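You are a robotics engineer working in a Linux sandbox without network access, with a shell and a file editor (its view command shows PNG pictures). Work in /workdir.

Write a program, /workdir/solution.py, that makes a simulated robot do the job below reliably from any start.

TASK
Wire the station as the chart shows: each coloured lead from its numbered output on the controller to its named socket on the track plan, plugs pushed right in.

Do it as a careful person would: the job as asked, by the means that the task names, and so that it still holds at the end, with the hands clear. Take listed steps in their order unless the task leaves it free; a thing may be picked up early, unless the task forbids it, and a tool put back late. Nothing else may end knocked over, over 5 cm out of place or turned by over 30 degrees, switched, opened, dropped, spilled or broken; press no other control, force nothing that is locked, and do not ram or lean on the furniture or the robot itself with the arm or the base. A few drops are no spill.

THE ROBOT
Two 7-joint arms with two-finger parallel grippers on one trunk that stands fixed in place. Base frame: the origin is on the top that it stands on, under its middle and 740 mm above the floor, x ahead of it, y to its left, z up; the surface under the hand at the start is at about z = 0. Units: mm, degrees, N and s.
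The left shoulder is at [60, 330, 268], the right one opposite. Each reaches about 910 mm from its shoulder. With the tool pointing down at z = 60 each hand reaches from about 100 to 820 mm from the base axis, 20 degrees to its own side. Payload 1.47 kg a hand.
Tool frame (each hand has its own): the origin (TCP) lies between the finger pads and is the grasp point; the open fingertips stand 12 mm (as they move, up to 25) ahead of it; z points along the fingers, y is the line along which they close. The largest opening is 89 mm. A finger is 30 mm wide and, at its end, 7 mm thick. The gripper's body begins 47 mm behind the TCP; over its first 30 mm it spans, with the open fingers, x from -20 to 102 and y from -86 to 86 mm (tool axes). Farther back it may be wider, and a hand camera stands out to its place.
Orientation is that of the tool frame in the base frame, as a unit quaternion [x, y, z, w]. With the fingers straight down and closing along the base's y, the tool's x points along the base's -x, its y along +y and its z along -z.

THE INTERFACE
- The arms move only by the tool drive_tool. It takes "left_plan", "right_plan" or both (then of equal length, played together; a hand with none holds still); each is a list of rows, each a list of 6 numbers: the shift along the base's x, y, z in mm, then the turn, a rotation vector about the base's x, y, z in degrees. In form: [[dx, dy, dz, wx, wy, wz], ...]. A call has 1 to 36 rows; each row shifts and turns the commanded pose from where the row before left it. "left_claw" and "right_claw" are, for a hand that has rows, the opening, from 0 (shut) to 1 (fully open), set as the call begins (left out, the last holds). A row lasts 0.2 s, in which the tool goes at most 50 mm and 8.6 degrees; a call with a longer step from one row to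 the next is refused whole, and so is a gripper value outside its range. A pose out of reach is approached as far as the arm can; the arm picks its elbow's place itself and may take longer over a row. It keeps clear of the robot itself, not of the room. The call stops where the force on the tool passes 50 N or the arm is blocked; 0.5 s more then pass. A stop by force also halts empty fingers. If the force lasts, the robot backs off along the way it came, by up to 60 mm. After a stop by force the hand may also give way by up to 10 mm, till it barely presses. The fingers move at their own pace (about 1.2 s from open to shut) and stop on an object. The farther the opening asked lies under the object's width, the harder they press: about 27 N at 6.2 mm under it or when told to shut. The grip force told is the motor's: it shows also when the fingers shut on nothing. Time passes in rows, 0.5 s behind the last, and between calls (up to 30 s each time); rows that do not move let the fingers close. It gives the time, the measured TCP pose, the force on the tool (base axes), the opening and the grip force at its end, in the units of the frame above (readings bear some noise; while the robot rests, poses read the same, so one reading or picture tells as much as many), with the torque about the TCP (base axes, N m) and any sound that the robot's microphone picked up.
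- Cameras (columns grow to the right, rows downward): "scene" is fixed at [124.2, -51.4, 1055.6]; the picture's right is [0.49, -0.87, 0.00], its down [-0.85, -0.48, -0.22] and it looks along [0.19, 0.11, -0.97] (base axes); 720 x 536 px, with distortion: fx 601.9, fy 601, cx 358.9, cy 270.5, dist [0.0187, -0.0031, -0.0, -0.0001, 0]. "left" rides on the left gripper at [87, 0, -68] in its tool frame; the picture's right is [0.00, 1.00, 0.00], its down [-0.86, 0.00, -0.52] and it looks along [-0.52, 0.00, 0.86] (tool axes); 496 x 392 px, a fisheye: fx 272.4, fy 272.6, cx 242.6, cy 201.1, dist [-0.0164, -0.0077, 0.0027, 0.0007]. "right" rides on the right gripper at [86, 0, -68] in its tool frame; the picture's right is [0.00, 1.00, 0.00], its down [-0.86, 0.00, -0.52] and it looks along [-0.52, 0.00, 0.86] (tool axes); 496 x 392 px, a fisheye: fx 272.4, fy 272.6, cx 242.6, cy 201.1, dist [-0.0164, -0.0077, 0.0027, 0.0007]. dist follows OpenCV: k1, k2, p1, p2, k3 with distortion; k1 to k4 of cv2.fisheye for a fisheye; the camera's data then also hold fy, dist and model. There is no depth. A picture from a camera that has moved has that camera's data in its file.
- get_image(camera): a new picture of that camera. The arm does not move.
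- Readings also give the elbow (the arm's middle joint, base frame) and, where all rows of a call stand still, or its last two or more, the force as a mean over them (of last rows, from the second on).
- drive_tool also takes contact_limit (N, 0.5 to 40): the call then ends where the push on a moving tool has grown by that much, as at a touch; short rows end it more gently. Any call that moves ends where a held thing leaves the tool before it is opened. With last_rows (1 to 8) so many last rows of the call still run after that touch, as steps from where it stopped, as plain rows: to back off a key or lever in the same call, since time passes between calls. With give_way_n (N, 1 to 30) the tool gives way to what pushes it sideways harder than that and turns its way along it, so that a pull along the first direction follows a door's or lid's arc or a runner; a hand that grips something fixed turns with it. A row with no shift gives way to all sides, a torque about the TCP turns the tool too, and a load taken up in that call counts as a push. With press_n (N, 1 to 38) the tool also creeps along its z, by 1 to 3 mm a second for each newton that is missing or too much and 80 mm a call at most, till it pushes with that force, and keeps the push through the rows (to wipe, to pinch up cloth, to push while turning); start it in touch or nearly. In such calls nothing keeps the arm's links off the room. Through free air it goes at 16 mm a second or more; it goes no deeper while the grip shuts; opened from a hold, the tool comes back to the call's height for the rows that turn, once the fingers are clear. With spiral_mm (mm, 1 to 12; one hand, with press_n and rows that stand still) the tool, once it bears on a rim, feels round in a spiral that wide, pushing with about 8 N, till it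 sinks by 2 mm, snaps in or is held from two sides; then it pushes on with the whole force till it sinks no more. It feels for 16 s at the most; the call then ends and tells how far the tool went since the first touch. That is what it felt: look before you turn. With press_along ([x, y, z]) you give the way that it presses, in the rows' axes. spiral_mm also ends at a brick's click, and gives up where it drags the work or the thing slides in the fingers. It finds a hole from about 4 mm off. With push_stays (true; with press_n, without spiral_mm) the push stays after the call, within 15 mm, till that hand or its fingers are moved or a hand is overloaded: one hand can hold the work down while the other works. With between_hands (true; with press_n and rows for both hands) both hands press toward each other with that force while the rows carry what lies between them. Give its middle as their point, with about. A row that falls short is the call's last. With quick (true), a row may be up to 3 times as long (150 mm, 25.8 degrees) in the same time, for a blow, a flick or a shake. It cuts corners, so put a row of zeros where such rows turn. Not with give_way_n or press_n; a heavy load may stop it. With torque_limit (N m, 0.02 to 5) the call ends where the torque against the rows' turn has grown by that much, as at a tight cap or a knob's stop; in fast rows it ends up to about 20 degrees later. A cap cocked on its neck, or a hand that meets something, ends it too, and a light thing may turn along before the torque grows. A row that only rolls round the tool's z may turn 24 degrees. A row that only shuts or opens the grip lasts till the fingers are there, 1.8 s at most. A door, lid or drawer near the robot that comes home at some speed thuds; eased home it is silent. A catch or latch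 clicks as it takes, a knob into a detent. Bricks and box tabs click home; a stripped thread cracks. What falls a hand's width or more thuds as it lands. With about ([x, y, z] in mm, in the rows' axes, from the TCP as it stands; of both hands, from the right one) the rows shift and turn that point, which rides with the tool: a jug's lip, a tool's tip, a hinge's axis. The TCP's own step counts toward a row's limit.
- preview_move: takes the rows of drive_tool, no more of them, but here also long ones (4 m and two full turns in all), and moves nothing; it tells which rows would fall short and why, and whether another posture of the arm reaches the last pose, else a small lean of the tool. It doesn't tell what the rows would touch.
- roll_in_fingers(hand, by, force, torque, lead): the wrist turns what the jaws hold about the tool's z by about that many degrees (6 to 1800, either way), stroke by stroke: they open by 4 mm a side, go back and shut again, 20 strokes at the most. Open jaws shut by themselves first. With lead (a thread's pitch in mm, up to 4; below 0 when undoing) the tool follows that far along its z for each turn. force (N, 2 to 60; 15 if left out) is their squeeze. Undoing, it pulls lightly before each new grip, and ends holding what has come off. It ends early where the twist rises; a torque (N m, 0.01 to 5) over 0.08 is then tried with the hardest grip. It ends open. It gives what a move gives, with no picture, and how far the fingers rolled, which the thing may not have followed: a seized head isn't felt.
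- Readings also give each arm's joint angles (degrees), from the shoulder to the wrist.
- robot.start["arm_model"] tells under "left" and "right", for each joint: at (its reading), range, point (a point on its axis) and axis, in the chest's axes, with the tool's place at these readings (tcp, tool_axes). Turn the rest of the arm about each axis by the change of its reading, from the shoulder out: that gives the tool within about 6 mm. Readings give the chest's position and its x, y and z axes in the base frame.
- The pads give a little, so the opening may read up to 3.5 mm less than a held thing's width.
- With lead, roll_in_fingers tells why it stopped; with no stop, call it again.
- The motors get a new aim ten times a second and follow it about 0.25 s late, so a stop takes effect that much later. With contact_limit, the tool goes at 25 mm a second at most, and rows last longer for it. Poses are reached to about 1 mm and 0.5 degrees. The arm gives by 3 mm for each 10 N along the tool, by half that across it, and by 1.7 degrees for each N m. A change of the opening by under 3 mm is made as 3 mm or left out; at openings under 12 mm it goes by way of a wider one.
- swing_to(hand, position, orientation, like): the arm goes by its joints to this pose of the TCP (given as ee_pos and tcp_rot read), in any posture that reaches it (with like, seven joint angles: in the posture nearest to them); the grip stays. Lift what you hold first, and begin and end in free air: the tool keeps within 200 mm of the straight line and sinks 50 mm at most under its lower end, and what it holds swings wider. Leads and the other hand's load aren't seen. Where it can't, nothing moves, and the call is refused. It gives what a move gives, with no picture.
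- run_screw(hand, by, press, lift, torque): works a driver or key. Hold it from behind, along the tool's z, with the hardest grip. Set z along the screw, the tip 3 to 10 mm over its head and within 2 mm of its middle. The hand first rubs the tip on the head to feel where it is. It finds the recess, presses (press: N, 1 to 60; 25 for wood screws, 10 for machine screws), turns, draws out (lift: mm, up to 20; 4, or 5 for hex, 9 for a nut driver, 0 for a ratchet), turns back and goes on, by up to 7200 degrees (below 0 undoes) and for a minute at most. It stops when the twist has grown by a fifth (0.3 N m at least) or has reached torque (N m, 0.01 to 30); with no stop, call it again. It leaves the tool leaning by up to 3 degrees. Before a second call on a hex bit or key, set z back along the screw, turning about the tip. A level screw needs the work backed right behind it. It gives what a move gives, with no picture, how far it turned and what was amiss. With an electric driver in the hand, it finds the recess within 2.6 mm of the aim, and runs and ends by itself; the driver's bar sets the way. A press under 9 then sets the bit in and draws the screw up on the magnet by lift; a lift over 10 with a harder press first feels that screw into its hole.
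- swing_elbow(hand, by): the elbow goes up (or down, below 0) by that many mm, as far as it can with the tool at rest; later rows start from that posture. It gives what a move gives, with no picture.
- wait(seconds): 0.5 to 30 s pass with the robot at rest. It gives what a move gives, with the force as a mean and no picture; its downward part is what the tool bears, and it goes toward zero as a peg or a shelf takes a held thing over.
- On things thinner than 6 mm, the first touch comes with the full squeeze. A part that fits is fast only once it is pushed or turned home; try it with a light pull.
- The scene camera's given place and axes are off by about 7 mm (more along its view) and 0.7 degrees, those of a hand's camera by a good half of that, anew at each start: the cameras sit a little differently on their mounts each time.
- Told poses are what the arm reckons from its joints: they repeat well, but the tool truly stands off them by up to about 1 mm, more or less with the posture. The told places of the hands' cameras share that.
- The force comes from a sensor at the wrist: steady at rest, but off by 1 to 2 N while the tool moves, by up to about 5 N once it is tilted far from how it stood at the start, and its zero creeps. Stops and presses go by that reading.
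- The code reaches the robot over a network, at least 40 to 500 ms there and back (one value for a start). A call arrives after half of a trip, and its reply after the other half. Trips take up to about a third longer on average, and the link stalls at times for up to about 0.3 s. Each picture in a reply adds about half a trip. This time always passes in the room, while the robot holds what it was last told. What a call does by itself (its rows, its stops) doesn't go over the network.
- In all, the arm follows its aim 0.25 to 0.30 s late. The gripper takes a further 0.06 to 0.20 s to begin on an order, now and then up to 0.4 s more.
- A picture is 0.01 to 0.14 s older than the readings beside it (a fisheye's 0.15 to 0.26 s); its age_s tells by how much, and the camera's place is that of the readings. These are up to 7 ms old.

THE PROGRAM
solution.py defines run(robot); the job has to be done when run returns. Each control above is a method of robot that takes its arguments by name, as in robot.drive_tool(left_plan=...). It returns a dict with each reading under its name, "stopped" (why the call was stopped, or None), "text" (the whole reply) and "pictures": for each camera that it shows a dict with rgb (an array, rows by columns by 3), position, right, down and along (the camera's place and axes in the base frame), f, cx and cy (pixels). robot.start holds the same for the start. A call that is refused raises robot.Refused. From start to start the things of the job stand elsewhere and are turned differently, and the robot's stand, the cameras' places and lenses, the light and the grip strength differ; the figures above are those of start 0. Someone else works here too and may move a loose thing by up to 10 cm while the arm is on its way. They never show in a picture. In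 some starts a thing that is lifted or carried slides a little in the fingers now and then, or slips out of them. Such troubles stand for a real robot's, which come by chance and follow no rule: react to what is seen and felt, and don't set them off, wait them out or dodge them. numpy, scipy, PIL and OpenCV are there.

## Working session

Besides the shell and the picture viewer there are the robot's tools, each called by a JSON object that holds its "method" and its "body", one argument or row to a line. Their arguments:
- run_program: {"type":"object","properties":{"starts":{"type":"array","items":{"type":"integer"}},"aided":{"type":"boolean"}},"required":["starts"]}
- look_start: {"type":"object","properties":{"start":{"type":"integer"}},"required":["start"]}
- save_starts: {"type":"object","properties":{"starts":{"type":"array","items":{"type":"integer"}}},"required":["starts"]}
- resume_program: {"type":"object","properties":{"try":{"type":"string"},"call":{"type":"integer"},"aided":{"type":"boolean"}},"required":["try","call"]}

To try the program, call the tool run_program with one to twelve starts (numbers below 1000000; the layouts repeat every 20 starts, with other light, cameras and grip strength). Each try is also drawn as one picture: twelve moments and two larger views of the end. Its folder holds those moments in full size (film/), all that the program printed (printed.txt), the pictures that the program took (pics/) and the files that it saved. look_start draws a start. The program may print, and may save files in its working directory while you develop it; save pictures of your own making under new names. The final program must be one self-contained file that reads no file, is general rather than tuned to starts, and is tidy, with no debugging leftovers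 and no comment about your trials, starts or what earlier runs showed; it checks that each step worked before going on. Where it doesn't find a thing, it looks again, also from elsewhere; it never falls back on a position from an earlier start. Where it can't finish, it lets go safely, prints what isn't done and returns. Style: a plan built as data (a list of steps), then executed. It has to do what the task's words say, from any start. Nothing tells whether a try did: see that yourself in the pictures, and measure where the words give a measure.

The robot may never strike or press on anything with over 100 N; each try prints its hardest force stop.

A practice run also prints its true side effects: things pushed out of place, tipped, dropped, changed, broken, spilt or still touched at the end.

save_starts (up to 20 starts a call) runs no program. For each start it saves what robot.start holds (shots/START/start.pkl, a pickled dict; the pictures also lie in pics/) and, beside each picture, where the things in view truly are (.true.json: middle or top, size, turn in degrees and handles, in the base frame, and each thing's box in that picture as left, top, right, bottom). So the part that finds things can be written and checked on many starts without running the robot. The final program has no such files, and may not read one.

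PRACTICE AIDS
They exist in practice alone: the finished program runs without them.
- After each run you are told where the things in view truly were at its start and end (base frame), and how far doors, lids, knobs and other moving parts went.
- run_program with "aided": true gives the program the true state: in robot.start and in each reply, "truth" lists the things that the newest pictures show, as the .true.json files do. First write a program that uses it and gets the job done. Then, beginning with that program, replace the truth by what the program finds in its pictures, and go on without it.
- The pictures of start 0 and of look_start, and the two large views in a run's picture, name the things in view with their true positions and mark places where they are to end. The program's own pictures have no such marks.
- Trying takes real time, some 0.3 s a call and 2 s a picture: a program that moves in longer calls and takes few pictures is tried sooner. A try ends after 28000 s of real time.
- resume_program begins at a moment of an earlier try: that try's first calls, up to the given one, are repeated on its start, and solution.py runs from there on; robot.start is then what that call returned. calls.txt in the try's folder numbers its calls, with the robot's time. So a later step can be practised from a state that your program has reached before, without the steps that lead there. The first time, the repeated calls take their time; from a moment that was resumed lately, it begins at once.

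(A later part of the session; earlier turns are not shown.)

View /tmp/a.png

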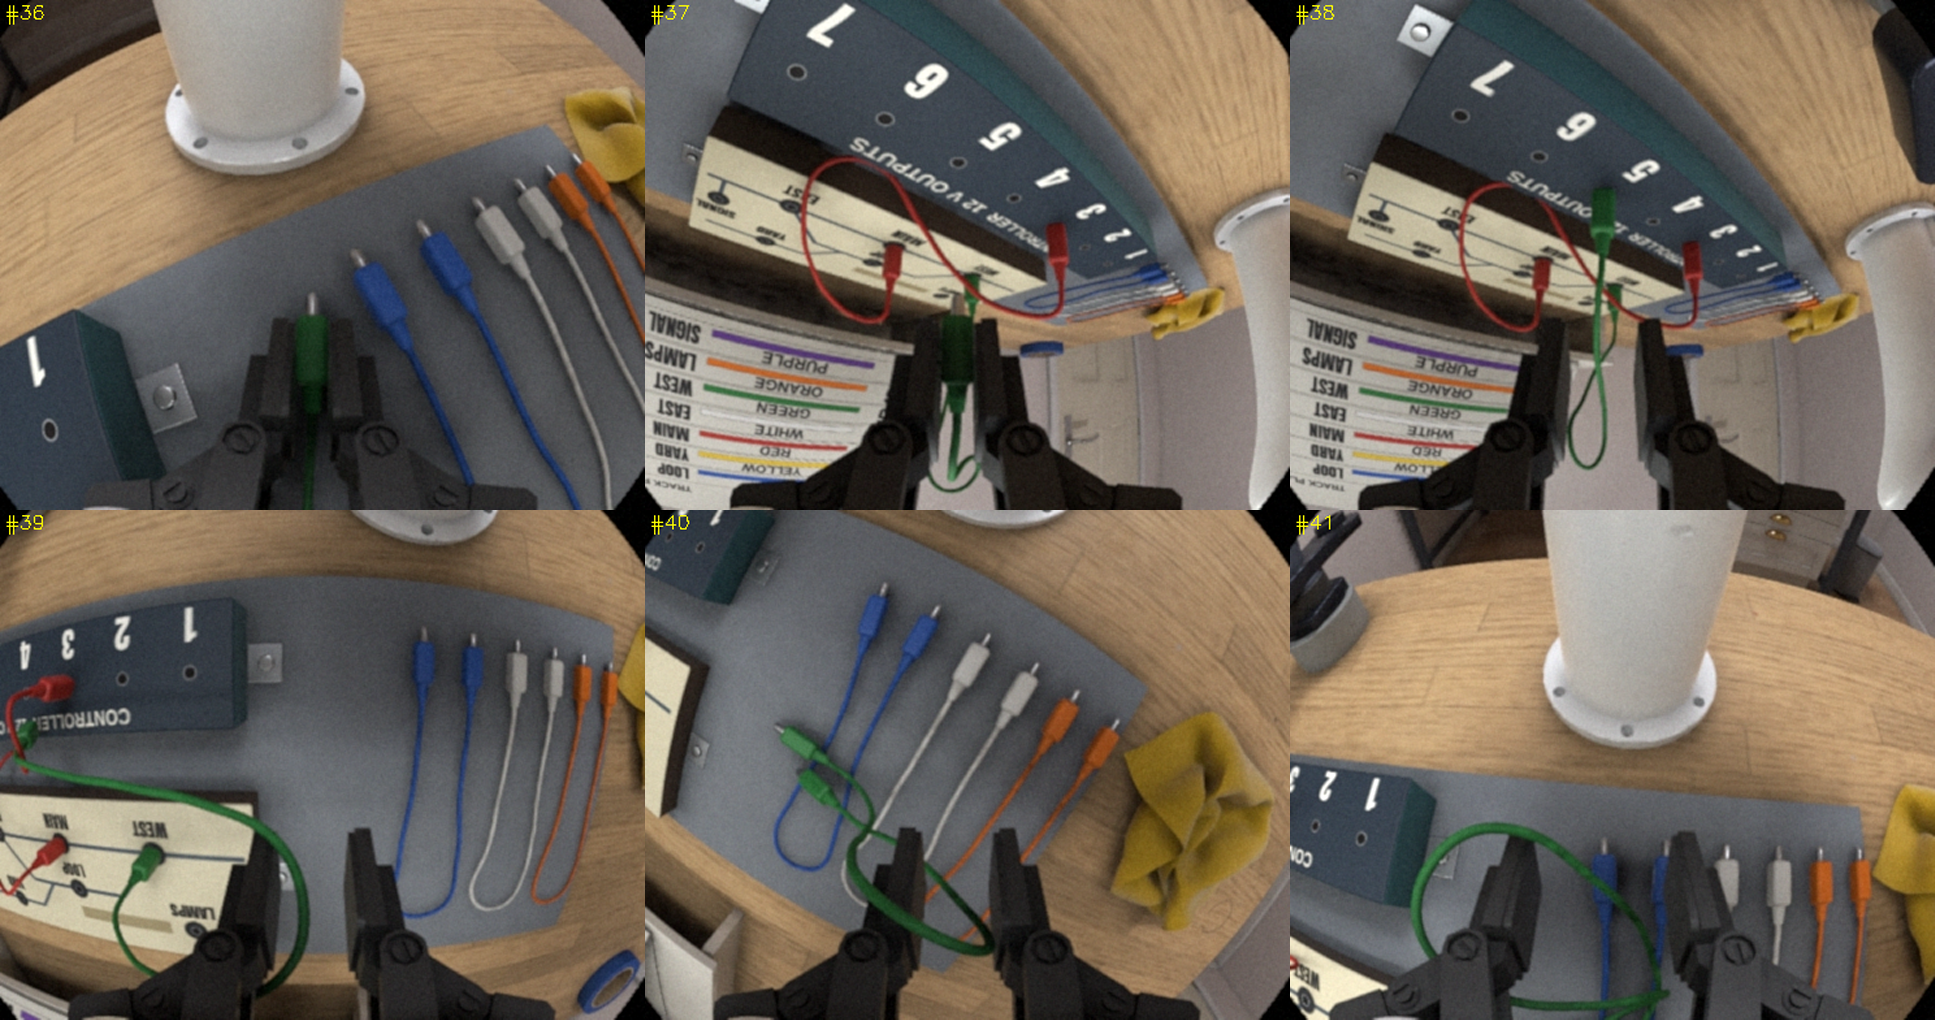

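```bash
cd /workdir; cat dev/src/25_room.py dev/src/30_arm.py dev/src/35_route.py
```

```text
# ---------------------------------------------------------------- kinematics and clearance

class Chain:
    """An arm's kinematics, for arrays of postures."""

    def __init__(self, start, hand):
        model = start["arm_model"][hand]
        chest = Pose(np.array(start["chest position"]), np.array(start["chest axes"]).T)
        self.zero = np.array(model["at"])
        self.low, self.high = np.array(model["range"]).T
        self.points = chest.to_base(model["point"])
        self.spins = np.array([unit(chest.axes @ axis) for axis in model["axis"]])
        self.crosses = np.array([np.cross(np.eye(3), axis) for axis in self.spins])
        self.tool = Pose(chest.to_base(model["tcp"]), chest.axes @ np.array(model["tool_axes"]).T)

    def forward(self, joints):
        """The tool's pose, and a point and the direction of each joint's axis."""
        angles = np.radians(joints - self.zero)[..., None, None]
        turns = np.eye(3) + np.sin(angles) * self.crosses + (1 - np.cos(angles)) * (self.crosses @ self.crosses)
        axes, shift, points, spins = np.zeros(joints.shape[:-1] + (3, 3)) + np.eye(3), 0, [], []
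        for index, (point, spin) in enumerate(zip(self.points, self.spins)):
            points.append(axes @ point + shift)
            spins.append(axes @ spin)
            axes = axes @ turns[..., index, :, :]
            shift = points[-1] - axes @ point
        return Pose(axes @ self.tool.at + shift, axes @ self.tool.axes), np.stack(points, -2), np.stack(spins, -2)

    def rates(self, joints):
        """The tool's pose, and for each joint how fast it shifts (in 300 mm) and turns the tool."""
        tool, points, spins = self.forward(joints)
        return tool, np.concatenate([np.cross(spins, tool.at[..., None, :] - points) / 300, spins], -1)

    def solve(self, joints, goal, rounds):
        """The joints that reach a pose by the least motion, as the arm itself picks them, and whether they do."""
        for _ in range(rounds):
            tool, rates = self.rates(joints)
            twist = np.cross(tool.axes, goal.axes, axis=-2).sum(-1) / 2
            error = np.concatenate([(goal.at - tool.at) / 300, twist], -1)
            change = rates @ np.linalg.solve(rates.swapaxes(-1, -2) @ rates + 1e-3 * np.eye(6), error[..., None])
            joints = np.clip(joints + np.clip(np.degrees(change[..., 0]), -25, 25), self.low, self.high)
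        return joints, (np.linalg.norm(error, axis=-1) < 0.02) & ((tool.axes * goal.axes).sum((-1, -2)) > 2)

    def follow(self, joints, stances):
        """The postures along a path of stances (its steps on the first axis), and whether all are reached."""
        postures, reached = [], True
        for stance in stances:
            joints, fine = self.solve(joints, tool_pose(stance), 3)
            postures.append(joints)
            reached = reached & fine
        return np.array(postures), reached

    def swayed(self, joints):
        """Postures with the elbow a little to one side, then to the other, as the arm may come to stand."""
        sway = 11 * np.linalg.svd(self.rates(joints)[1])[0][..., -1]
        return np.vstack([joints + sway, joints - sway])

    def strain(self, joints):
        """0 in an easy posture, 1 at a joint's limit or where the arm can hardly move some way."""
        rates = self.rates(joints)[1]
        agility = np.sqrt(np.abs(np.linalg.det(rates.swapaxes(-1, -2) @ rates)))
        slack = np.minimum(joints - self.low, self.high - joints).min(-1)
        return np.maximum(ramp(slack, 22, 3), ramp(agility, 0.6, 0.1))

    def links(self, joints):
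        """The tool's pose, and the middles of the balls (of LINK_RADII) that cover the arm's links."""
        tool, points, spins = self.forward(joints)
        shoulder, upper, elbow, wrist, flange = (points[..., index, :] for index in (1, 2, 3, 4, 6))
        bend = wrist + ((elbow - wrist) * spins[..., 4, :]).sum(-1, keepdims=True) * spins[..., 4, :]
        balls = [shoulder + (upper - shoulder) * share for share in (0.3, 0.65)] + [elbow]
        balls += [bend + (wrist - bend) * share for share in (0.1, 0.33, 0.56, 0.78, 1)]
        balls += [flange - tool.axes[..., 2] * back for back in (97, 50, 5)]
        return tool, np.stack(balls, -2)


LINK_RADII = np.array([60, 60, 75, 55, 50, 50, 55, 60, 46, 44, 42])


def hand_balls(opening):
    """Rows of x, y, z (tool axes), radius and wanted room, for balls that cover the hand."""
    gap, balls = opening / 2, []
    for side in (-1, 1):
        balls += [(x, side * (gap + 3.5), FINGERTIP - 3.5, 3, 2) for x in (-11.5, 0, 11.5)]
        balls += [(x, side * (gap + 11), z, 3, 3) for x in (-12.5, 12.5) for z in (9, -4, -17)]
        balls += [(0, side * (gap + 7), z, 7, 3) for z in (4, -12)]
        balls += [(0, side * (gap + y), z, 13, 6) for y, z in ((18, -32), (38, -52), (38, -70))]
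        balls += [(0, side * y, z, radius, 8) for y, z, radius in ((12, -67, 22), (27, -90, 28), (16, -122, 37))]
        balls += [(x, side * 9, z, 9, 10) for x, z in ((95, -68), (107, -83), (79, -74))]
    return np.array(balls + [(88, 0, -92, 14, 10), (62, 0, -106, 12, 10)], float)


def block(frame, low, high, rounding=0.0):
    """An obstacle as one row: middle, axes, half sizes and rounding."""
    low, high = np.array(low, float), np.array(high, float)
    return np.r_[frame.to_base((low + high) / 2), frame.axes.ravel(), (high - low) / 2, rounding]


def furniture(station):
    """What stands round the arms: table, equipment, chart, walls, the clutter at both ends, and the camera's mast."""
    boom = Pose(np.array([0.0, 0, 110]), turn("y", -15))
    return [block(station, low, high) for low, high in (
        ((-900, -900, -99), (900, 900, 0)), BOARD, CONTROLLER, TRACK_PLAN, ((248, -295, 0), (420, 295, 90)),
        ((420, -900, 0), (500, 900, 900)), ((225, -900, 635), (420, 900, 900)), ((-900, -900, 0), (900, -715, 900)),
        ((-200, -780, 0), (300, -470, 120)), ((-200, 445, 0), (300, 900, 35)))] + [
        block(chart_frame(station), (0, -255, 0), (30, 255, 300)), block(boom, (-35, -35, 0), (35, 35, 650)),
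        block(BASE, (-50, -50, 0), (50, 50, 70)), block(BASE, (0, -35, 0), (88, 35, 125))]


def plug_block(plug):
    sleeve = SLEEVE * (plug.pitch > 70)
    return block(plug.frame, (-HALF_BODY - sleeve, -HALF_WIDTH, -HALF_WIDTH), (HALF_BODY, HALF_WIDTH, HALF_WIDTH))


def cord_block(plug):
    """Where the cord of a seated plug rises."""
    return block(plug.frame, (-HALF_BODY - 65, 0, 0), (0, 0, 0))


def clearances(points, blocks):
    """How far each point lies from the nearest block."""
    points, nearest = points.astype(np.float32), np.inf
    for row in np.array(blocks, np.float32):
        outside = np.maximum(np.abs((points - row[:3]) @ row[3:12].reshape(3, 3)) - row[12:15], 0)
        nearest = np.minimum(nearest, np.sqrt(np.einsum("...i,...i", outside, outside)) - row[15])
    return nearest


def hand_crowding(tool, opening, blocks):
    """0 where the hand has room to spare, 1 or more where it touches a block."""
    balls = hand_balls(opening)
    room = clearances(tool.to_base(balls[:, :3]), blocks) - balls[:, 3]
    return np.maximum(1 - room / balls[:, 4], 0).max(-1)


def cord_nearness(tool, cords):
    """About how many of some cords the shut hand may catch on."""
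    balls = hand_balls(2 * HALF_WIDTH)
    centres = tool.to_base(balls[:, :3])
    return sum(ramp((clearances(centres, [cord]) - balls[:, 3]).min(-1), 25, -10) for cord in cords)


def arm_crowding(chain, joints, blocks):
    """The same for the links, also among themselves."""
    tool, links = chain.links(joints)
    room = (clearances(links, blocks) - LINK_RADII).min(-1)
    ends = np.concatenate([links[..., 6:, :], tool.to_base([(0, 0, -85), (0, 0, -15), (90, 0, -78)])], -2)
    column = chain.points[0] - np.outer([0, 80, 160, 230], UP)
    trunk = np.concatenate([links[..., :2, :], np.broadcast_to(column, joints.shape[:-1] + (4, 3))], -2)
    apart = np.linalg.norm(ends[..., None, :] - trunk[..., None, :, :], axis=-1).min(-1)
    own_room = (apart - 65 - np.r_[LINK_RADII[6:], 55, 35, 28]).min(-1)
    return np.maximum(1 - np.minimum(room, own_room) / 30, 0)


def penalty(*levels):
    """A cost that grows with each level and bars any that reaches 1."""
    return sum(np.where(level < 1, level ** 2, np.inf) for level in levels)


# ---------------------------------------------------------------- the arms

PARKED = np.array([50.0, -40, -55, 120, -30, 95, -130])  # the wide side of the shoulder is turned from the board
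FOOT_RADIUS = 86.0  # the robot lets a hand no nearer to the axis of an arm's foot
FELL_SHORT = "the arm fell short"
SEEDS = np.random.default_rng(0).uniform([-50, -60, -70, 70, -120, 20, -170], [110, 30, 70, 160, 120, 130, 170], (90, 7))


def rows_between(start, goal, speed):
    """Equal rows from one pose to another; speed 1 is nearly the most that a row allows."""
    step = start.step_to(goal)
    count = int(np.ceil(max(np.linalg.norm(step[:3]) / 46, np.linalg.norm(step[3:]) / 8.2, 1e-6) / speed))
    return [step / count] * count


class Arm:
    """One arm with its hand and camera. `aim` is the commanded pose, `pose` the measured one."""

    def __init__(self, robot, hand):
        self.robot, self.hand, self.side = robot, hand, SIDE[hand]
        self.chain = Chain(robot.start, hand)
        self.foot = self.chain.points[0] * [1, 1, 0]
        self.mount, self.grey = np.zeros(6), np.full(3, 100.0)
        self.station = Pose(np.array([180.0, 30, 0]), np.eye(3))  # the nearest it can stand, until it has been seen
        self.snapped = False
        self.read(robot.start)
        self.aim = self.pose

    def read(self, reply):
        self.pose = Pose(np.array(reply[f"{self.hand}_ee_pos"], float),
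                         Rotation.from_quat(reply[f"{self.hand}_tcp_rot"]).as_matrix())
        self.joints = np.array(reply[f"{self.hand}_joint angles"], float)
        self.opening = reply[f"{self.hand}_opening"]
        self.stopped = reply["stopped"] or (FELL_SHORT if "out of reach" in reply["text"] else None)
        self.snapped |= "snap" in reply["text"].partition("heard:")[2].split("\n")[0]

    def call(self, control, **arguments):
        try:
            self.read(control(**arguments))
        except self.robot.Refused as refusal:
            raise Refusal(f"the {self.hand} arm refuses a move: {refusal}") from None

    @property
    def holds_plug(self):
        return 10 < self.opening < 13.5

    def drive(self, rows, opening=None, **options):
        """Play rows; returns why they were not played to the end, or None."""
        if opening is not None:
            options[f"{self.hand}_claw"] = min(opening / 89, 1.0)
        for first in range(0, len(rows), 36):
            part = rows[first:first + 36]
            self.call(self.robot.drive_tool, **{f"{self.hand}_plan": np.array(part).tolist()}, **options)
            for row in part:
                self.aim = self.aim.stepped(row)
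            if self.stopped or np.linalg.norm(self.aim.at - self.pose.at) > 8:
                self.aim = self.pose
                return self.stopped or FELL_SHORT
        return None

    def shift(self, by, speed, **options):
        return self.drive(rows_between(self.aim, Pose(self.aim.at + by, self.aim.axes), speed), **options)

    def move(self, *stances, speed=1.0, **options):
        goals = [tool_pose(stance) for stance in stances]
        legs = zip([self.aim] + goals, goals)
        return self.drive([row for start, goal in legs for row in rows_between(start, goal, speed)], **options)

    def can_pass(self, stances):
        """Whether the robot's own checks let the tool go through some stances."""
        goals = [tool_pose(stance) for stance in stances]
        rows = [start.step_to(goal).tolist() for start, goal in zip([self.aim] + goals, goals)]
        with suppress(self.robot.Refused):
            return f"{self.hand} hand would fall short" not in self.robot.preview_move(**{f"{self.hand}_plan": rows})
        return False

    def settle(self, stance):
        """Take up what the tool still lacks of a stance."""
        lack = stance[:3] - self.pose.at
        if np.linalg.norm(lack) > 0.6:
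            self.drive([np.r_[np.clip(lack, -3, 3), 0, 0, 0], np.zeros(6)])

    def grip(self, opening):
        self.drive([np.zeros(6)], opening)

    def swing(self, joints):
        goal = self.chain.forward(joints)[0]
        self.call(self.robot.swing_to, hand=self.hand, position=goal.at.tolist(), like=joints.tolist(),
                  orientation=Rotation.from_matrix(goal.axes).as_quat().tolist())
        self.aim = self.pose if self.stopped else goal
        if self.stopped:
            raise Trouble(f"the {self.hand} arm was stopped on its way")

    def look(self):
        self.call(self.robot.wait, seconds=0.5)  # pictures lag behind the readings
        picture = self.robot.get_image(camera=self.hand)["pictures"][self.hand]
        return View(picture, self.pose, self.opening, self.mount, self.grey)

    def blocks(self, joints):
        """This arm in a posture, as obstacles for the other one."""
        tool, links = self.chain.links(joints)
        housing = self.chain.points[1] - self.side * 75 * self.chain.forward(joints)[2][1]
        balls = [*zip(links, LINK_RADII), (housing, 65), (tool.to_base([20, 0, -60]), 100)]
        return [block(BASE, at, at, radius + 25) for at, radius in balls] + [block(BASE, self.foot, self.chain.points[0], 95)]

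    def posture_cost(self, joints, blocks):
        return penalty(arm_crowding(self.chain, joints, blocks), self.chain.strain(joints))

    def postures(self, stance, blocks, count):
        """Different postures that reach a stance, the roomiest first, and their costs."""
        joints, reached = self.chain.solve(np.vstack([self.joints, SEEDS]), tool_pose(stance), 25)
        joints = joints[reached]
        costs = self.posture_cost(joints, blocks) + (np.abs(joints - self.joints) / 500).sum(-1) ** 2 / 3
        chosen = []
        for index in np.argsort(costs):
            if np.isfinite(costs[index]) and all(np.abs(joints[index] - joints[other]).max() > 18 for other in chosen):
                chosen.append(index)
        return joints[chosen[:count]], costs[chosen[:count]]

    def way_to(self, goal, blocks, spread):
        """Postures between which the joints can move evenly to a goal, straying by about a spread, and touch nothing."""
        def crowding(joints):
            hand = hand_crowding(self.chain.forward(joints)[0], self.opening, blocks)
            return np.maximum(hand, arm_crowding(self.chain, joints, blocks))

        first, last = np.maximum(crowding(np.array([self.joints, goal])) + 0.05, 0.7)
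        allowed = np.maximum(np.linspace(first, min(first, 1) - first + 0.5, 24), max(min(first, 1), last))[:, None]
        vias = (self.joints + goal) / 2 + np.random.default_rng(spread).normal(0, spread, (1 + 6 * spread, 7))
        vias = np.clip(vias, self.chain.low + 8, self.chain.high - 8)
        path = np.concatenate([np.linspace(self.joints, vias, 12), np.linspace(vias, goal, 12)])
        length = np.linalg.norm(np.diff(self.chain.links(path)[1], axis=0), axis=-1).sum(0).max(-1)
        costs = np.where((crowding(path) <= allowed).all(0), length, np.inf)
        if np.isinf(costs.min()):
            raise Refusal("the way is not free")
        return [vias[costs.argmin()], goal] if spread else [goal]

    def travel(self, goal, blocks):
        """Bring the empty hand to a posture, by ever wider ways until one is free."""
        for spread in (0, 15, 35, 60):
            with suppress(Refusal):
                for via in self.way_to(goal, blocks, spread):
                    pieces = int(np.ceil((np.abs(via - self.joints) / [50, 50, 50, 50, 70, 70, 120]).max()))
                    for joints in np.linspace(self.joints, via, pieces + 1)[1:]:
                        self.swing(joints)
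                return
        raise Refusal(f"the {self.hand} arm finds no free way")


# ---------------------------------------------------------------- planning how to take a plug and where to bring it

# The angle from the fingers to the pin. The hand leans back to pick a plug up and forward to plug it in.
PLUGGING_SLANTS = (20, 25, 30, 35, 42)
LAYING_SLANTS = (35, 55, 75, 90, -90, -70)
# How far the hand may be yawed from a plug. The closing fingers turn the plug square to them.
LYING_SKEWS = (0, -10, 10, -20, 20, -30, 30)
STANDING_SKEWS = tuple(range(-180, 180, 30))
CARRY_HEIGHT = 155.0
RELEASE_OPENING = 23.0


@dataclass
class Hold:
    """Where a plug's middle is in tool axes, and its slant."""
    centre: np.ndarray
    slant: float

    @classmethod
    def ideal(cls, slant):
        """Held so that one corner of the fingertips clears the board, and the other the socket."""
        upward, _, ahead = turn("y", abs(slant)).T
        front, rear = np.array([HALF_FINGER, 0, FINGERTIP]), np.array([-HALF_FINGER, 0, FINGERTIP])
        centre = (front @ ahead + 4 - HALF_BODY) * ahead + (rear @ upward + HALF_WIDTH - 1) * upward
        return cls(centre * [np.sign(slant), 1, 1], slant)

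    def stance_for(self, plug):
        """The stance that puts the held plug where another one is."""
        lean = np.sign(self.slant) * (90 - plug.pitch) - self.slant
        return stance_with(self.centre, plug.centre, plug.yaw + 180 * (self.slant < 0), lean)

    def plug(self, tool):
        yaw, lean = tool.stance[3:]
        pitch = 90 - np.sign(self.slant) * (lean + self.slant)
        return Plug(tool.to_base(self.centre), yaw + 180 * (self.slant < 0), pitch)


@dataclass
class Route:
    """How an arm takes a plug: its posture over the plug, the slant, and how far the hand is yawed from the plug."""
    cost: float
    arm: Arm
    plug: Plug
    posture: np.ndarray
    slant: float
    skew: float


def off_square(skew):
    return abs((skew + 45) % 90 - 45)


def grip_opening(skew):
    return 22 + 0.3 * off_square(skew)


def lifted(stance):
    return raised(stance, np.maximum(CARRY_HEIGHT - stance[..., 2], 0))


def drawn_back(stance):
    return stance - np.r_[tool_pose(stance).axes[:, 2] * 40, 0, 0]


def carry_path(start, ends):
    """Up, across and down, from a stance to each of several."""
    ends = ends.copy()
    ends[..., 3] = start[3] + wrapped(ends[..., 3] - start[3])
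    start = np.broadcast_to(start, ends.shape)
    return np.concatenate([np.linspace(start, lifted(start), 4)[1:], np.linspace(lifted(start), lifted(ends), 15)[1:],
                           np.linspace(lifted(ends), ends, 4)[1:]])


def delivery_costs(arm, joints, start, ends, blocks, cords):
    """The cost of carrying a plug to each end stance (columns) from each posture at the start (rows)."""
    path = carry_path(start, ends)
    postures, reached = arm.chain.follow(np.repeat(joints[:, None], len(ends), 1), path)
    hand = hand_crowding(tool_pose(path[2:]), RELEASE_OPENING, blocks).max(0)
    snags = 0.5 * cord_nearness(tool_pose(ends), cords)
    twist = np.abs(wrapped(ends[:, 3] - start[3])) / 181
    costs = arm.posture_cost(postures, blocks)
    return np.where(reached, costs.max(0) + costs[-1] + snags + penalty(hand, twist), np.inf)


def routes(arm, plug, goals, slants, blocks, cords):
    """The best route for each slant that can bring a plug to one of some goals (all in station axes)."""
    skews = LYING_SKEWS if plug.pitch < 70 else STANDING_SKEWS
    for slant in slants:
        hold = Hold.ideal(slant)
        starts = [hold.stance_for(replace(plug, yaw=plug.yaw + skew).to_base(arm.station)) for skew in skews]
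        grip_costs = [penalty(hand_crowding(tool_pose(raised(start, [1, 15])), grip_opening(skew), blocks).max())
                      + (off_square(skew) / 25) ** 2 + 0.5 * cord_nearness(tool_pose(start), cords)
                      for skew, start in zip(skews, starts)]
        ends = np.array([hold.stance_for(goal.to_base(arm.station)) for goal in goals])
        roomy = hand_crowding(tool_pose(ends), RELEASE_OPENING, blocks) < 1
        ends, scores = ends[roomy], np.array([goal.score for goal in goals])[roomy]
        for choice in np.argsort(grip_costs):
            if not np.isfinite(grip_costs[choice]) or not len(ends):
                break
            start = starts[choice]
            joints, costs = arm.postures(start, blocks, 8)
            if len(joints):
                deliveries = delivery_costs(arm, arm.chain.swayed(joints), start, ends, blocks, cords) - scores
                costs = costs + np.maximum(*np.split(deliveries, 2)).min(1) + grip_costs[choice]
                if np.isfinite(costs.min()):
                    above = arm.chain.follow(joints[costs.argmin()], np.linspace(start, lifted(start), 4))[0][-1]
                    yield Route(costs.min(), arm, plug, above, slant, skews[choice])
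                    break
```

```bash
cd /workdir; cat dev/src/10_base.py; ls -d runs/*/ | wc -l; grep -l "seated?" runs/*/trace.txt | tr '\n' ' '
```

```text
import copy
import itertools
from collections import Counter
from contextlib import contextmanager, suppress
from dataclasses import dataclass, replace
from functools import partial

import cv2
import numpy as np
from scipy.optimize import least_squares, linear_sum_assignment
from scipy.spatial.transform import Rotation

SIDE = {"left": 1, "right": -1}
UP = np.array([0.0, 0.0, 1.0])

# The equipment, in mm. Station axes: origin at output 4, x toward the track plan, y to the left.
BOARD_TOP, PLAN_TOP, CONTROLLER_TOP = 12.0, 38.0, 48.0
OUTPUTS = {f"output {n}": (0, 42 * (4 - n), CONTROLLER_TOP) for n in range(1, 8)}
PLAN_SOCKETS = {name: (x, y, PLAN_TOP) for name, (x, y) in {
    "LAMPS": (177, 105), "WEST": (113, 85), "LOOP": (153, 5), "MAIN": (113, 0),
    "YARD": (181, -85), "EAST": (113, -85), "SIGNAL": (139, -135)}.items()}
SOCKETS = {**OUTPUTS, **PLAN_SOCKETS}
BOARD = (-50, -425, 0), (215, 425, BOARD_TOP)
CONTROLLER = (-35, -152, 0), (30, 152, CONTROLLER_TOP)
TRACK_PLAN = (75, -153, 0), (206, 153, PLAN_TOP)
HALF_BODY, HALF_WIDTH, PIN, SLEEVE = 13.0, 6.0, 10.0, 10.0

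# The hand, in tool axes.
CAMERA, FINGERTIP, HALF_FINGER = np.array([87.0, 0, -68]), 25.0, 15.0
OPEN_TIPS = np.array([[15, -51.9, 10.1], [15, 51.9, 10.1]])


class Trouble(Exception):
    """A step did not work."""


class Refusal(Trouble):
    """A move was not begun."""


# ---------------------------------------------------------------- geometry

def turn(axis, degrees):
    """The rotation matrix, or an array of them, about the x, y or z axis."""
    cross = np.cross(np.eye(3), np.eye(3)["xyz".index(axis)])
    angle = np.radians(degrees)[..., None, None]
    return np.eye(3) + np.sin(angle) * cross + (1 - np.cos(angle)) * (cross @ cross)


def unit(vectors):
    return vectors / np.linalg.norm(vectors, axis=-1, keepdims=True)


def wrapped(degrees):
    return (degrees + 180) % 360 - 180


def ramp(values, low, high):
    return np.clip((values - low) / (high - low), 0, 1)


@dataclass
class Pose:
    """A place with axes, or an array of them."""
    at: np.ndarray
    axes: np.ndarray

    def __getitem__(self, index):
        return Pose(self.at[index], self.axes[index])

    @property
    def yaw(self):
        return np.degrees(np.arctan2(-self.axes[0, 1], self.axes[1, 1]))

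    @property
    def stance(self):
        return np.r_[self.at, self.yaw, np.degrees(np.arctan2(self.axes[2, 0], -self.axes[2, 2]))]

    def to_base(self, points):
        origin = self.at if self.at.ndim == 1 else self.at[..., None, :]
        return np.asarray(points, float) @ self.axes.swapaxes(-1, -2) + origin

    def to_local(self, points):
        return (np.asarray(points, float) - self.at) @ self.axes

    def within(self, frame):
        return Pose(frame.to_local(self.at), frame.axes.T @ self.axes)

    def step_to(self, other):
        """Shift and rotation vector (degrees) that lead to the other pose."""
        return np.r_[other.at - self.at, Rotation.from_matrix(other.axes @ self.axes.T).as_rotvec(degrees=True)]

    def stepped(self, step):
        return Pose(self.at + step[:3], Rotation.from_rotvec(step[3:], degrees=True).as_matrix() @ self.axes)


BASE = Pose(np.zeros(3), np.eye(3))


def tool_pose(stance):
    """A stance is x, y, z, yaw, lean: fingers down, camera toward the robot, then leant (camera up) and yawed."""
    stance = np.asarray(stance, float)
    return Pose(stance[..., :3], turn("z", stance[..., 3]) @ turn("y", 180 + stance[..., 4]))


def stance_with(own_point, at, yaw, lean):
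    """The stance that puts a point of the tool at a place."""
    return np.r_[at - tool_pose([0, 0, 0, yaw, lean]).to_base(own_point), yaw, lean]


def raised(stance, by):
    return stance + np.multiply.outer(by, [0, 0, 1, 0, 0])


class View:
    """A picture of a hand's fisheye camera. `mount` corrects its told place and axes, `grey` its colours."""

    def __init__(self, picture, tool, opening, mount, grey=np.ones(3)):
        self.picture, self.tool, self.opening, self.grey = picture, tool, opening, grey
        self.rgb = (picture["rgb"] / grey).astype(np.float32)
        told = np.array([picture["right"], picture["down"], picture["along"]], float).T
        self.camera = Pose(picture["position"] + told @ mount[:3],
                           told @ Rotation.from_rotvec(mount[3:], degrees=True).as_matrix())

    def remounted(self, mount):
        return View(self.picture, self.tool, self.opening, mount, self.grey)

    def within(self, frame):
        """The same view, with its poses in the axes of a frame."""
        view = copy.copy(self)
        view.camera, view.tool = self.camera.within(frame), self.tool.within(frame)
        return view

    def project(self, points):
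        p, k = self.picture, self.picture["dist"]
        q = self.camera.to_local(points)
        off_axis = np.hypot(q[..., 0], q[..., 1]) + 1e-9
        angle = np.arctan2(off_axis, q[..., 2])
        scale = angle * np.polyval([k[3], k[2], k[1], k[0], 1], angle ** 2) / off_axis
        return np.stack([p["f"] * q[..., 0] * scale + p["cx"], p["fy"] * q[..., 1] * scale + p["cy"]], -1)

    def scale(self, point):
        """Pixels to the mm at a point."""
        return self.picture["f"] / np.linalg.norm(point - self.camera.at)

    def sample(self, image, points, outside=0):
        """An image of this view, read where a grid of points shows."""
        pixels = self.project(points).astype(np.float32)
        return cv2.remap(image, pixels[..., 0], pixels[..., 1], cv2.INTER_LINEAR, borderValue=outside)

    def clear(self, things=()):
        """1 where the picture shows the room; 0 on the hand, in the dark corners and on things (their corners)."""
        height, width = self.rgb.shape[:2]
        mask = np.zeros((height, width), np.uint8)
        cv2.circle(mask, (width // 2, height // 2), int(0.55 * width), 1, -1)
        mask[-48:] = 0
        gap, tip = self.opening / 2, FINGERTIP - 13 * (self.opening / 89) ** 3
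        parts = (((gap - 1, gap + 9, tip + 2), (gap - 1, gap + 15, -20)), ((gap - 1, gap + 22, -12), (gap + 4, gap + 55, -50)))
        fingers = [self.tool.to_base([(x, side * y, z) for inner, outer, z in part for y in (inner, outer) for x in (-16, 17)])
                   for side in (-1, 1) for part in parts]
        for corners in (*fingers, *things):
            cv2.fillConvexPoly(mask, cv2.convexHull(self.project(corners).astype(np.int32)), 0)
        return mask.astype(np.float32)


def box_corners(centre, half_width, half_height):
    return centre + np.array(list(itertools.product((-1, 1), repeat=3))) * [half_width, half_width, half_height]


def level_grid(centre, half_x, half_y, pitch):
    """A level grid of points round a centre, x along its rows and y along its columns."""
    xs, ys = (np.arange(-round(half / pitch), round(half / pitch) + 1) * pitch for half in (half_x, half_y))
    return np.stack(np.broadcast_arrays(xs[:, None], ys[None, :], 0.0), -1) + centre


def surface_height(points):
    """The height of what is under points (station axes)."""
    return np.max([high[2] * ((points[..., :2] > low[:2]) & (points[..., :2] < high[:2])).all(-1)
                   for low, high in (BOARD, CONTROLLER, TRACK_PLAN)], 0)


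# ---------------------------------------------------------------- finding the station

def socket_likeness(view, grid, pitch, on_plan):
    """How much each grid point looks like a socket: a dark disc on the plan, a rimmed hole on the controller."""
    reach = 11.5 if on_plan else 6.5
    radius = np.linalg.norm(level_grid(np.zeros(3), reach, reach, pitch), axis=-1)
    rim, outside = (0.2, 1.0) if on_plan else (1.0, 0.4)
    top = view.sample(view.rgb.mean(2), grid)
    scores = []
    for hole in (0.0, 0.9):  # the metal in a socket may catch the light
        pattern = np.select([radius < 2.7, radius < 4.0, radius < 8.3], [hole, rim, 0.1 if on_plan else outside], outside)
        pattern = cv2.GaussianBlur(pattern.astype(np.float32), (0, 0), 0.6 / pitch)
        scores.append(cv2.matchTemplate(top, pattern, cv2.TM_CCOEFF_NORMED))
    score = np.pad(np.maximum(*scores), radius.shape[0] // 2)
    return score * cv2.erode(view.sample(view.clear(), grid), np.ones(radius.shape, np.uint8))


def peaks(score, least, apart):
    """Row and column of each local maximum, the best first."""
    found = np.argwhere((score >= cv2.dilate(score, np.ones((apart, apart), np.uint8))) & (score > least))
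    return found[np.argsort(-score[tuple(found.T)])]


def find_station(view):
    """The station's rough pose from the pattern of the plan's sockets, or None."""
    grid = level_grid(np.r_[view.camera.at[:2], PLAN_TOP], 320, 380, 1.0)
    discs = grid[tuple(peaks(socket_likeness(view, grid, 1.0, True), 0.6, 15)[:30].T)]
    pattern = np.array(list(PLAN_SOCKETS.values()), float)
    best, best_count = None, 4.5
    for (a, b), (p, q) in itertools.product(itertools.combinations(pattern, 2), itertools.permutations(discs, 2)):
        span = np.linalg.norm(b - a)
        if span > 150 and abs(np.linalg.norm(q - p) - span) < 0.04 * span:
            axes = turn("z", np.degrees(np.arctan2((q - p)[1], (q - p)[0]) - np.arctan2((b - a)[1], (b - a)[0])))
            station = Pose((p + q - axes @ (a + b)) / 2, axes)
            misses = np.linalg.norm(station.to_base(pattern)[:, None] - discs, axis=2).min(1)
            count = np.clip(1 - (misses / 8) ** 2, 0, 1).sum()
            if count > best_count:
                best, best_count = station, count
    return best


def spot_socket(view, place, on_plan, within):
    """The middle of the socket that shows near a place, or None."""
    grid = level_grid(place, within + 12, within + 12, 0.25)
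    score = socket_likeness(view, grid, 0.25, on_plan)
    score[np.linalg.norm(grid - place, axis=-1) > within] = 0
    best = np.unravel_index(score.argmax(), score.shape)
    return grid[best] if score[best] > 0.65 else None


def spot_fingertips(views):
    """The pixels of the outer corners of the two open fingertips, which stand dark against a changing ground."""
    shades = [np.minimum(shade, 0.75 * np.median(shade)) for shade in (view.rgb.mean(2) for view in views)]
    round_tip = level_grid(np.zeros(3), 17, 17, 0.2)[..., [2, 0, 1]]
    pattern = cv2.GaussianBlur(np.float32(np.sign(level_grid(np.zeros(3), 5, 5, 0.2)[..., :2].max(-1))), (0, 0), 2)
    view, pixels = views[0], []
    for tip in OPEN_TIPS:
        grid = view.tool.to_base(tip + round_tip * np.sign(tip))
        score = sum(cv2.matchTemplate(view.sample(shade, grid), pattern, cv2.TM_CCOEFF_NORMED) for shade in shades)
        score = np.pad(score, len(pattern) // 2)
        pixels.append(view.project(grid[np.unravel_index(score.argmax(), score.shape)]))
    return np.array(pixels)


def calibrate(views, station):
    """Fit the camera's mount and the station's pose to the fingertips and the sockets in several views."""
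    mount, tips = np.zeros(6), spot_fingertips(views)
    for within in (12, 3):
        sights = []
        for view in views:
            spotted = {name: spot_socket(view.remounted(mount), station.to_base(place), name in PLAN_SOCKETS, within)
                       for name, place in SOCKETS.items()}
            spotted = {name: view.remounted(mount).project(at) for name, at in spotted.items() if at is not None}
            if spotted:
                sights.append((view, [SOCKETS[name] for name in spotted], np.array(list(spotted.values()))))

        def moved(values):
            return station.stepped(np.r_[values[6:9], 0, 0, values[9]])

        def misses(values):
            sways = values[10:].reshape(-1, 6) * np.repeat([0.5, 0.1], 3)  # each told pose is a little off
            pixels = [view.remounted(values[:6] + sway).project(moved(values).to_base(places)) - seen
                      for (view, places, seen), sway in zip(sights, sways)]
            pixels.append(views[0].remounted(values[:6]).project(views[0].tool.to_base(OPEN_TIPS)) - tips)
            return np.r_[np.vstack(pixels).ravel(), values[:3] / 8, values[3:6] / 2, moved(values).at[2], values[10:] * 0.3]

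        if sum(len(places) for _, places, _ in sights) < 20:
            raise Trouble("too few sockets show")
        fit = least_squares(misses, np.r_[mount, np.zeros(4 + 6 * len(sights))], loss="soft_l1", f_scale=within / 6)
        mount, station = fit.x[:6], moved(fit.x)
    tip_misses = views[0].remounted(mount).project(views[0].tool.to_base(OPEN_TIPS)) - tips
    if np.percentile(np.abs(fit.fun), 80) > 0.8 or np.abs(tip_misses).max() > 1.5 or abs(station.at[2]) > 1.5:
        raise Trouble("the sockets do not match the station's drawing")
    return mount, station


91
runs/016_start20/trace.txt runs/016_start21/trace.txt runs/016_start24/trace.txt runs/016_start26/trace.txt runs/016_start27/trace.txt runs/016_start28/trace.txt runs/016_start33/trace.txt runs/016_start34/trace.txt runs/016_start37/trace.txt runs/016_start38/trace.txt runs/016_start39/trace.txt runs/017_start42/trace.txt runs/017_start43/trace.txt runs/017_start47/trace.txt runs/017_start51/trace.txt runs/017_start53/trace.txt runs/017_start54/trace.txt runs/017_start57/trace.txt runs/017_start59/trace.txt runs/018_start60/trace.txt runs/018_start61/trace.txt runs/018_start64/trace.txt runs/018_start65/trace.txt runs/018_start66/trace.txt runs/018_start68/trace.txt runs/018_start69/trace.txt runs/018_start70/trace.txt runs/018_start72/trace.txt runs/018_start75/trace.txt runs/018_start76/trace.txt runs/018_start78/trace.txt runs/019_start78/trace.txt runs/023_start78/trace.txt runs/024_start78/trace.txt runs/025_start78/trace.txt runs/026_start78/trace.txt runs/027_start80/trace.txt runs/027_start82/trace.txt runs/027_start83/trace.txt runs/027_start86/trace.txt runs/027_start87/trace.txt runs/027_start90/trace.txt runs/027_start91/trace.txt runs/027_start93/trace.txt runs/027_start94/trace.txt runs/027_start97/trace.txt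 runs/027_start98/trace.txt runs/027_start99/trace.txt runs/028_start87/trace.txt runs/030_start87/trace.txt runs/031_start87/trace.txt runs/032_start101/trace.txt runs/032_start104/trace.txt runs/032_start105/trace.txt runs/032_start107/trace.txt runs/032_start108/trace.txt runs/032_start109/trace.txt runs/032_start112/trace.txt runs/032_start114/trace.txt runs/032_start115/trace.txt runs/032_start116/trace.txt runs/032_start123/trace.txt runs/032_start137/trace.txt 
```

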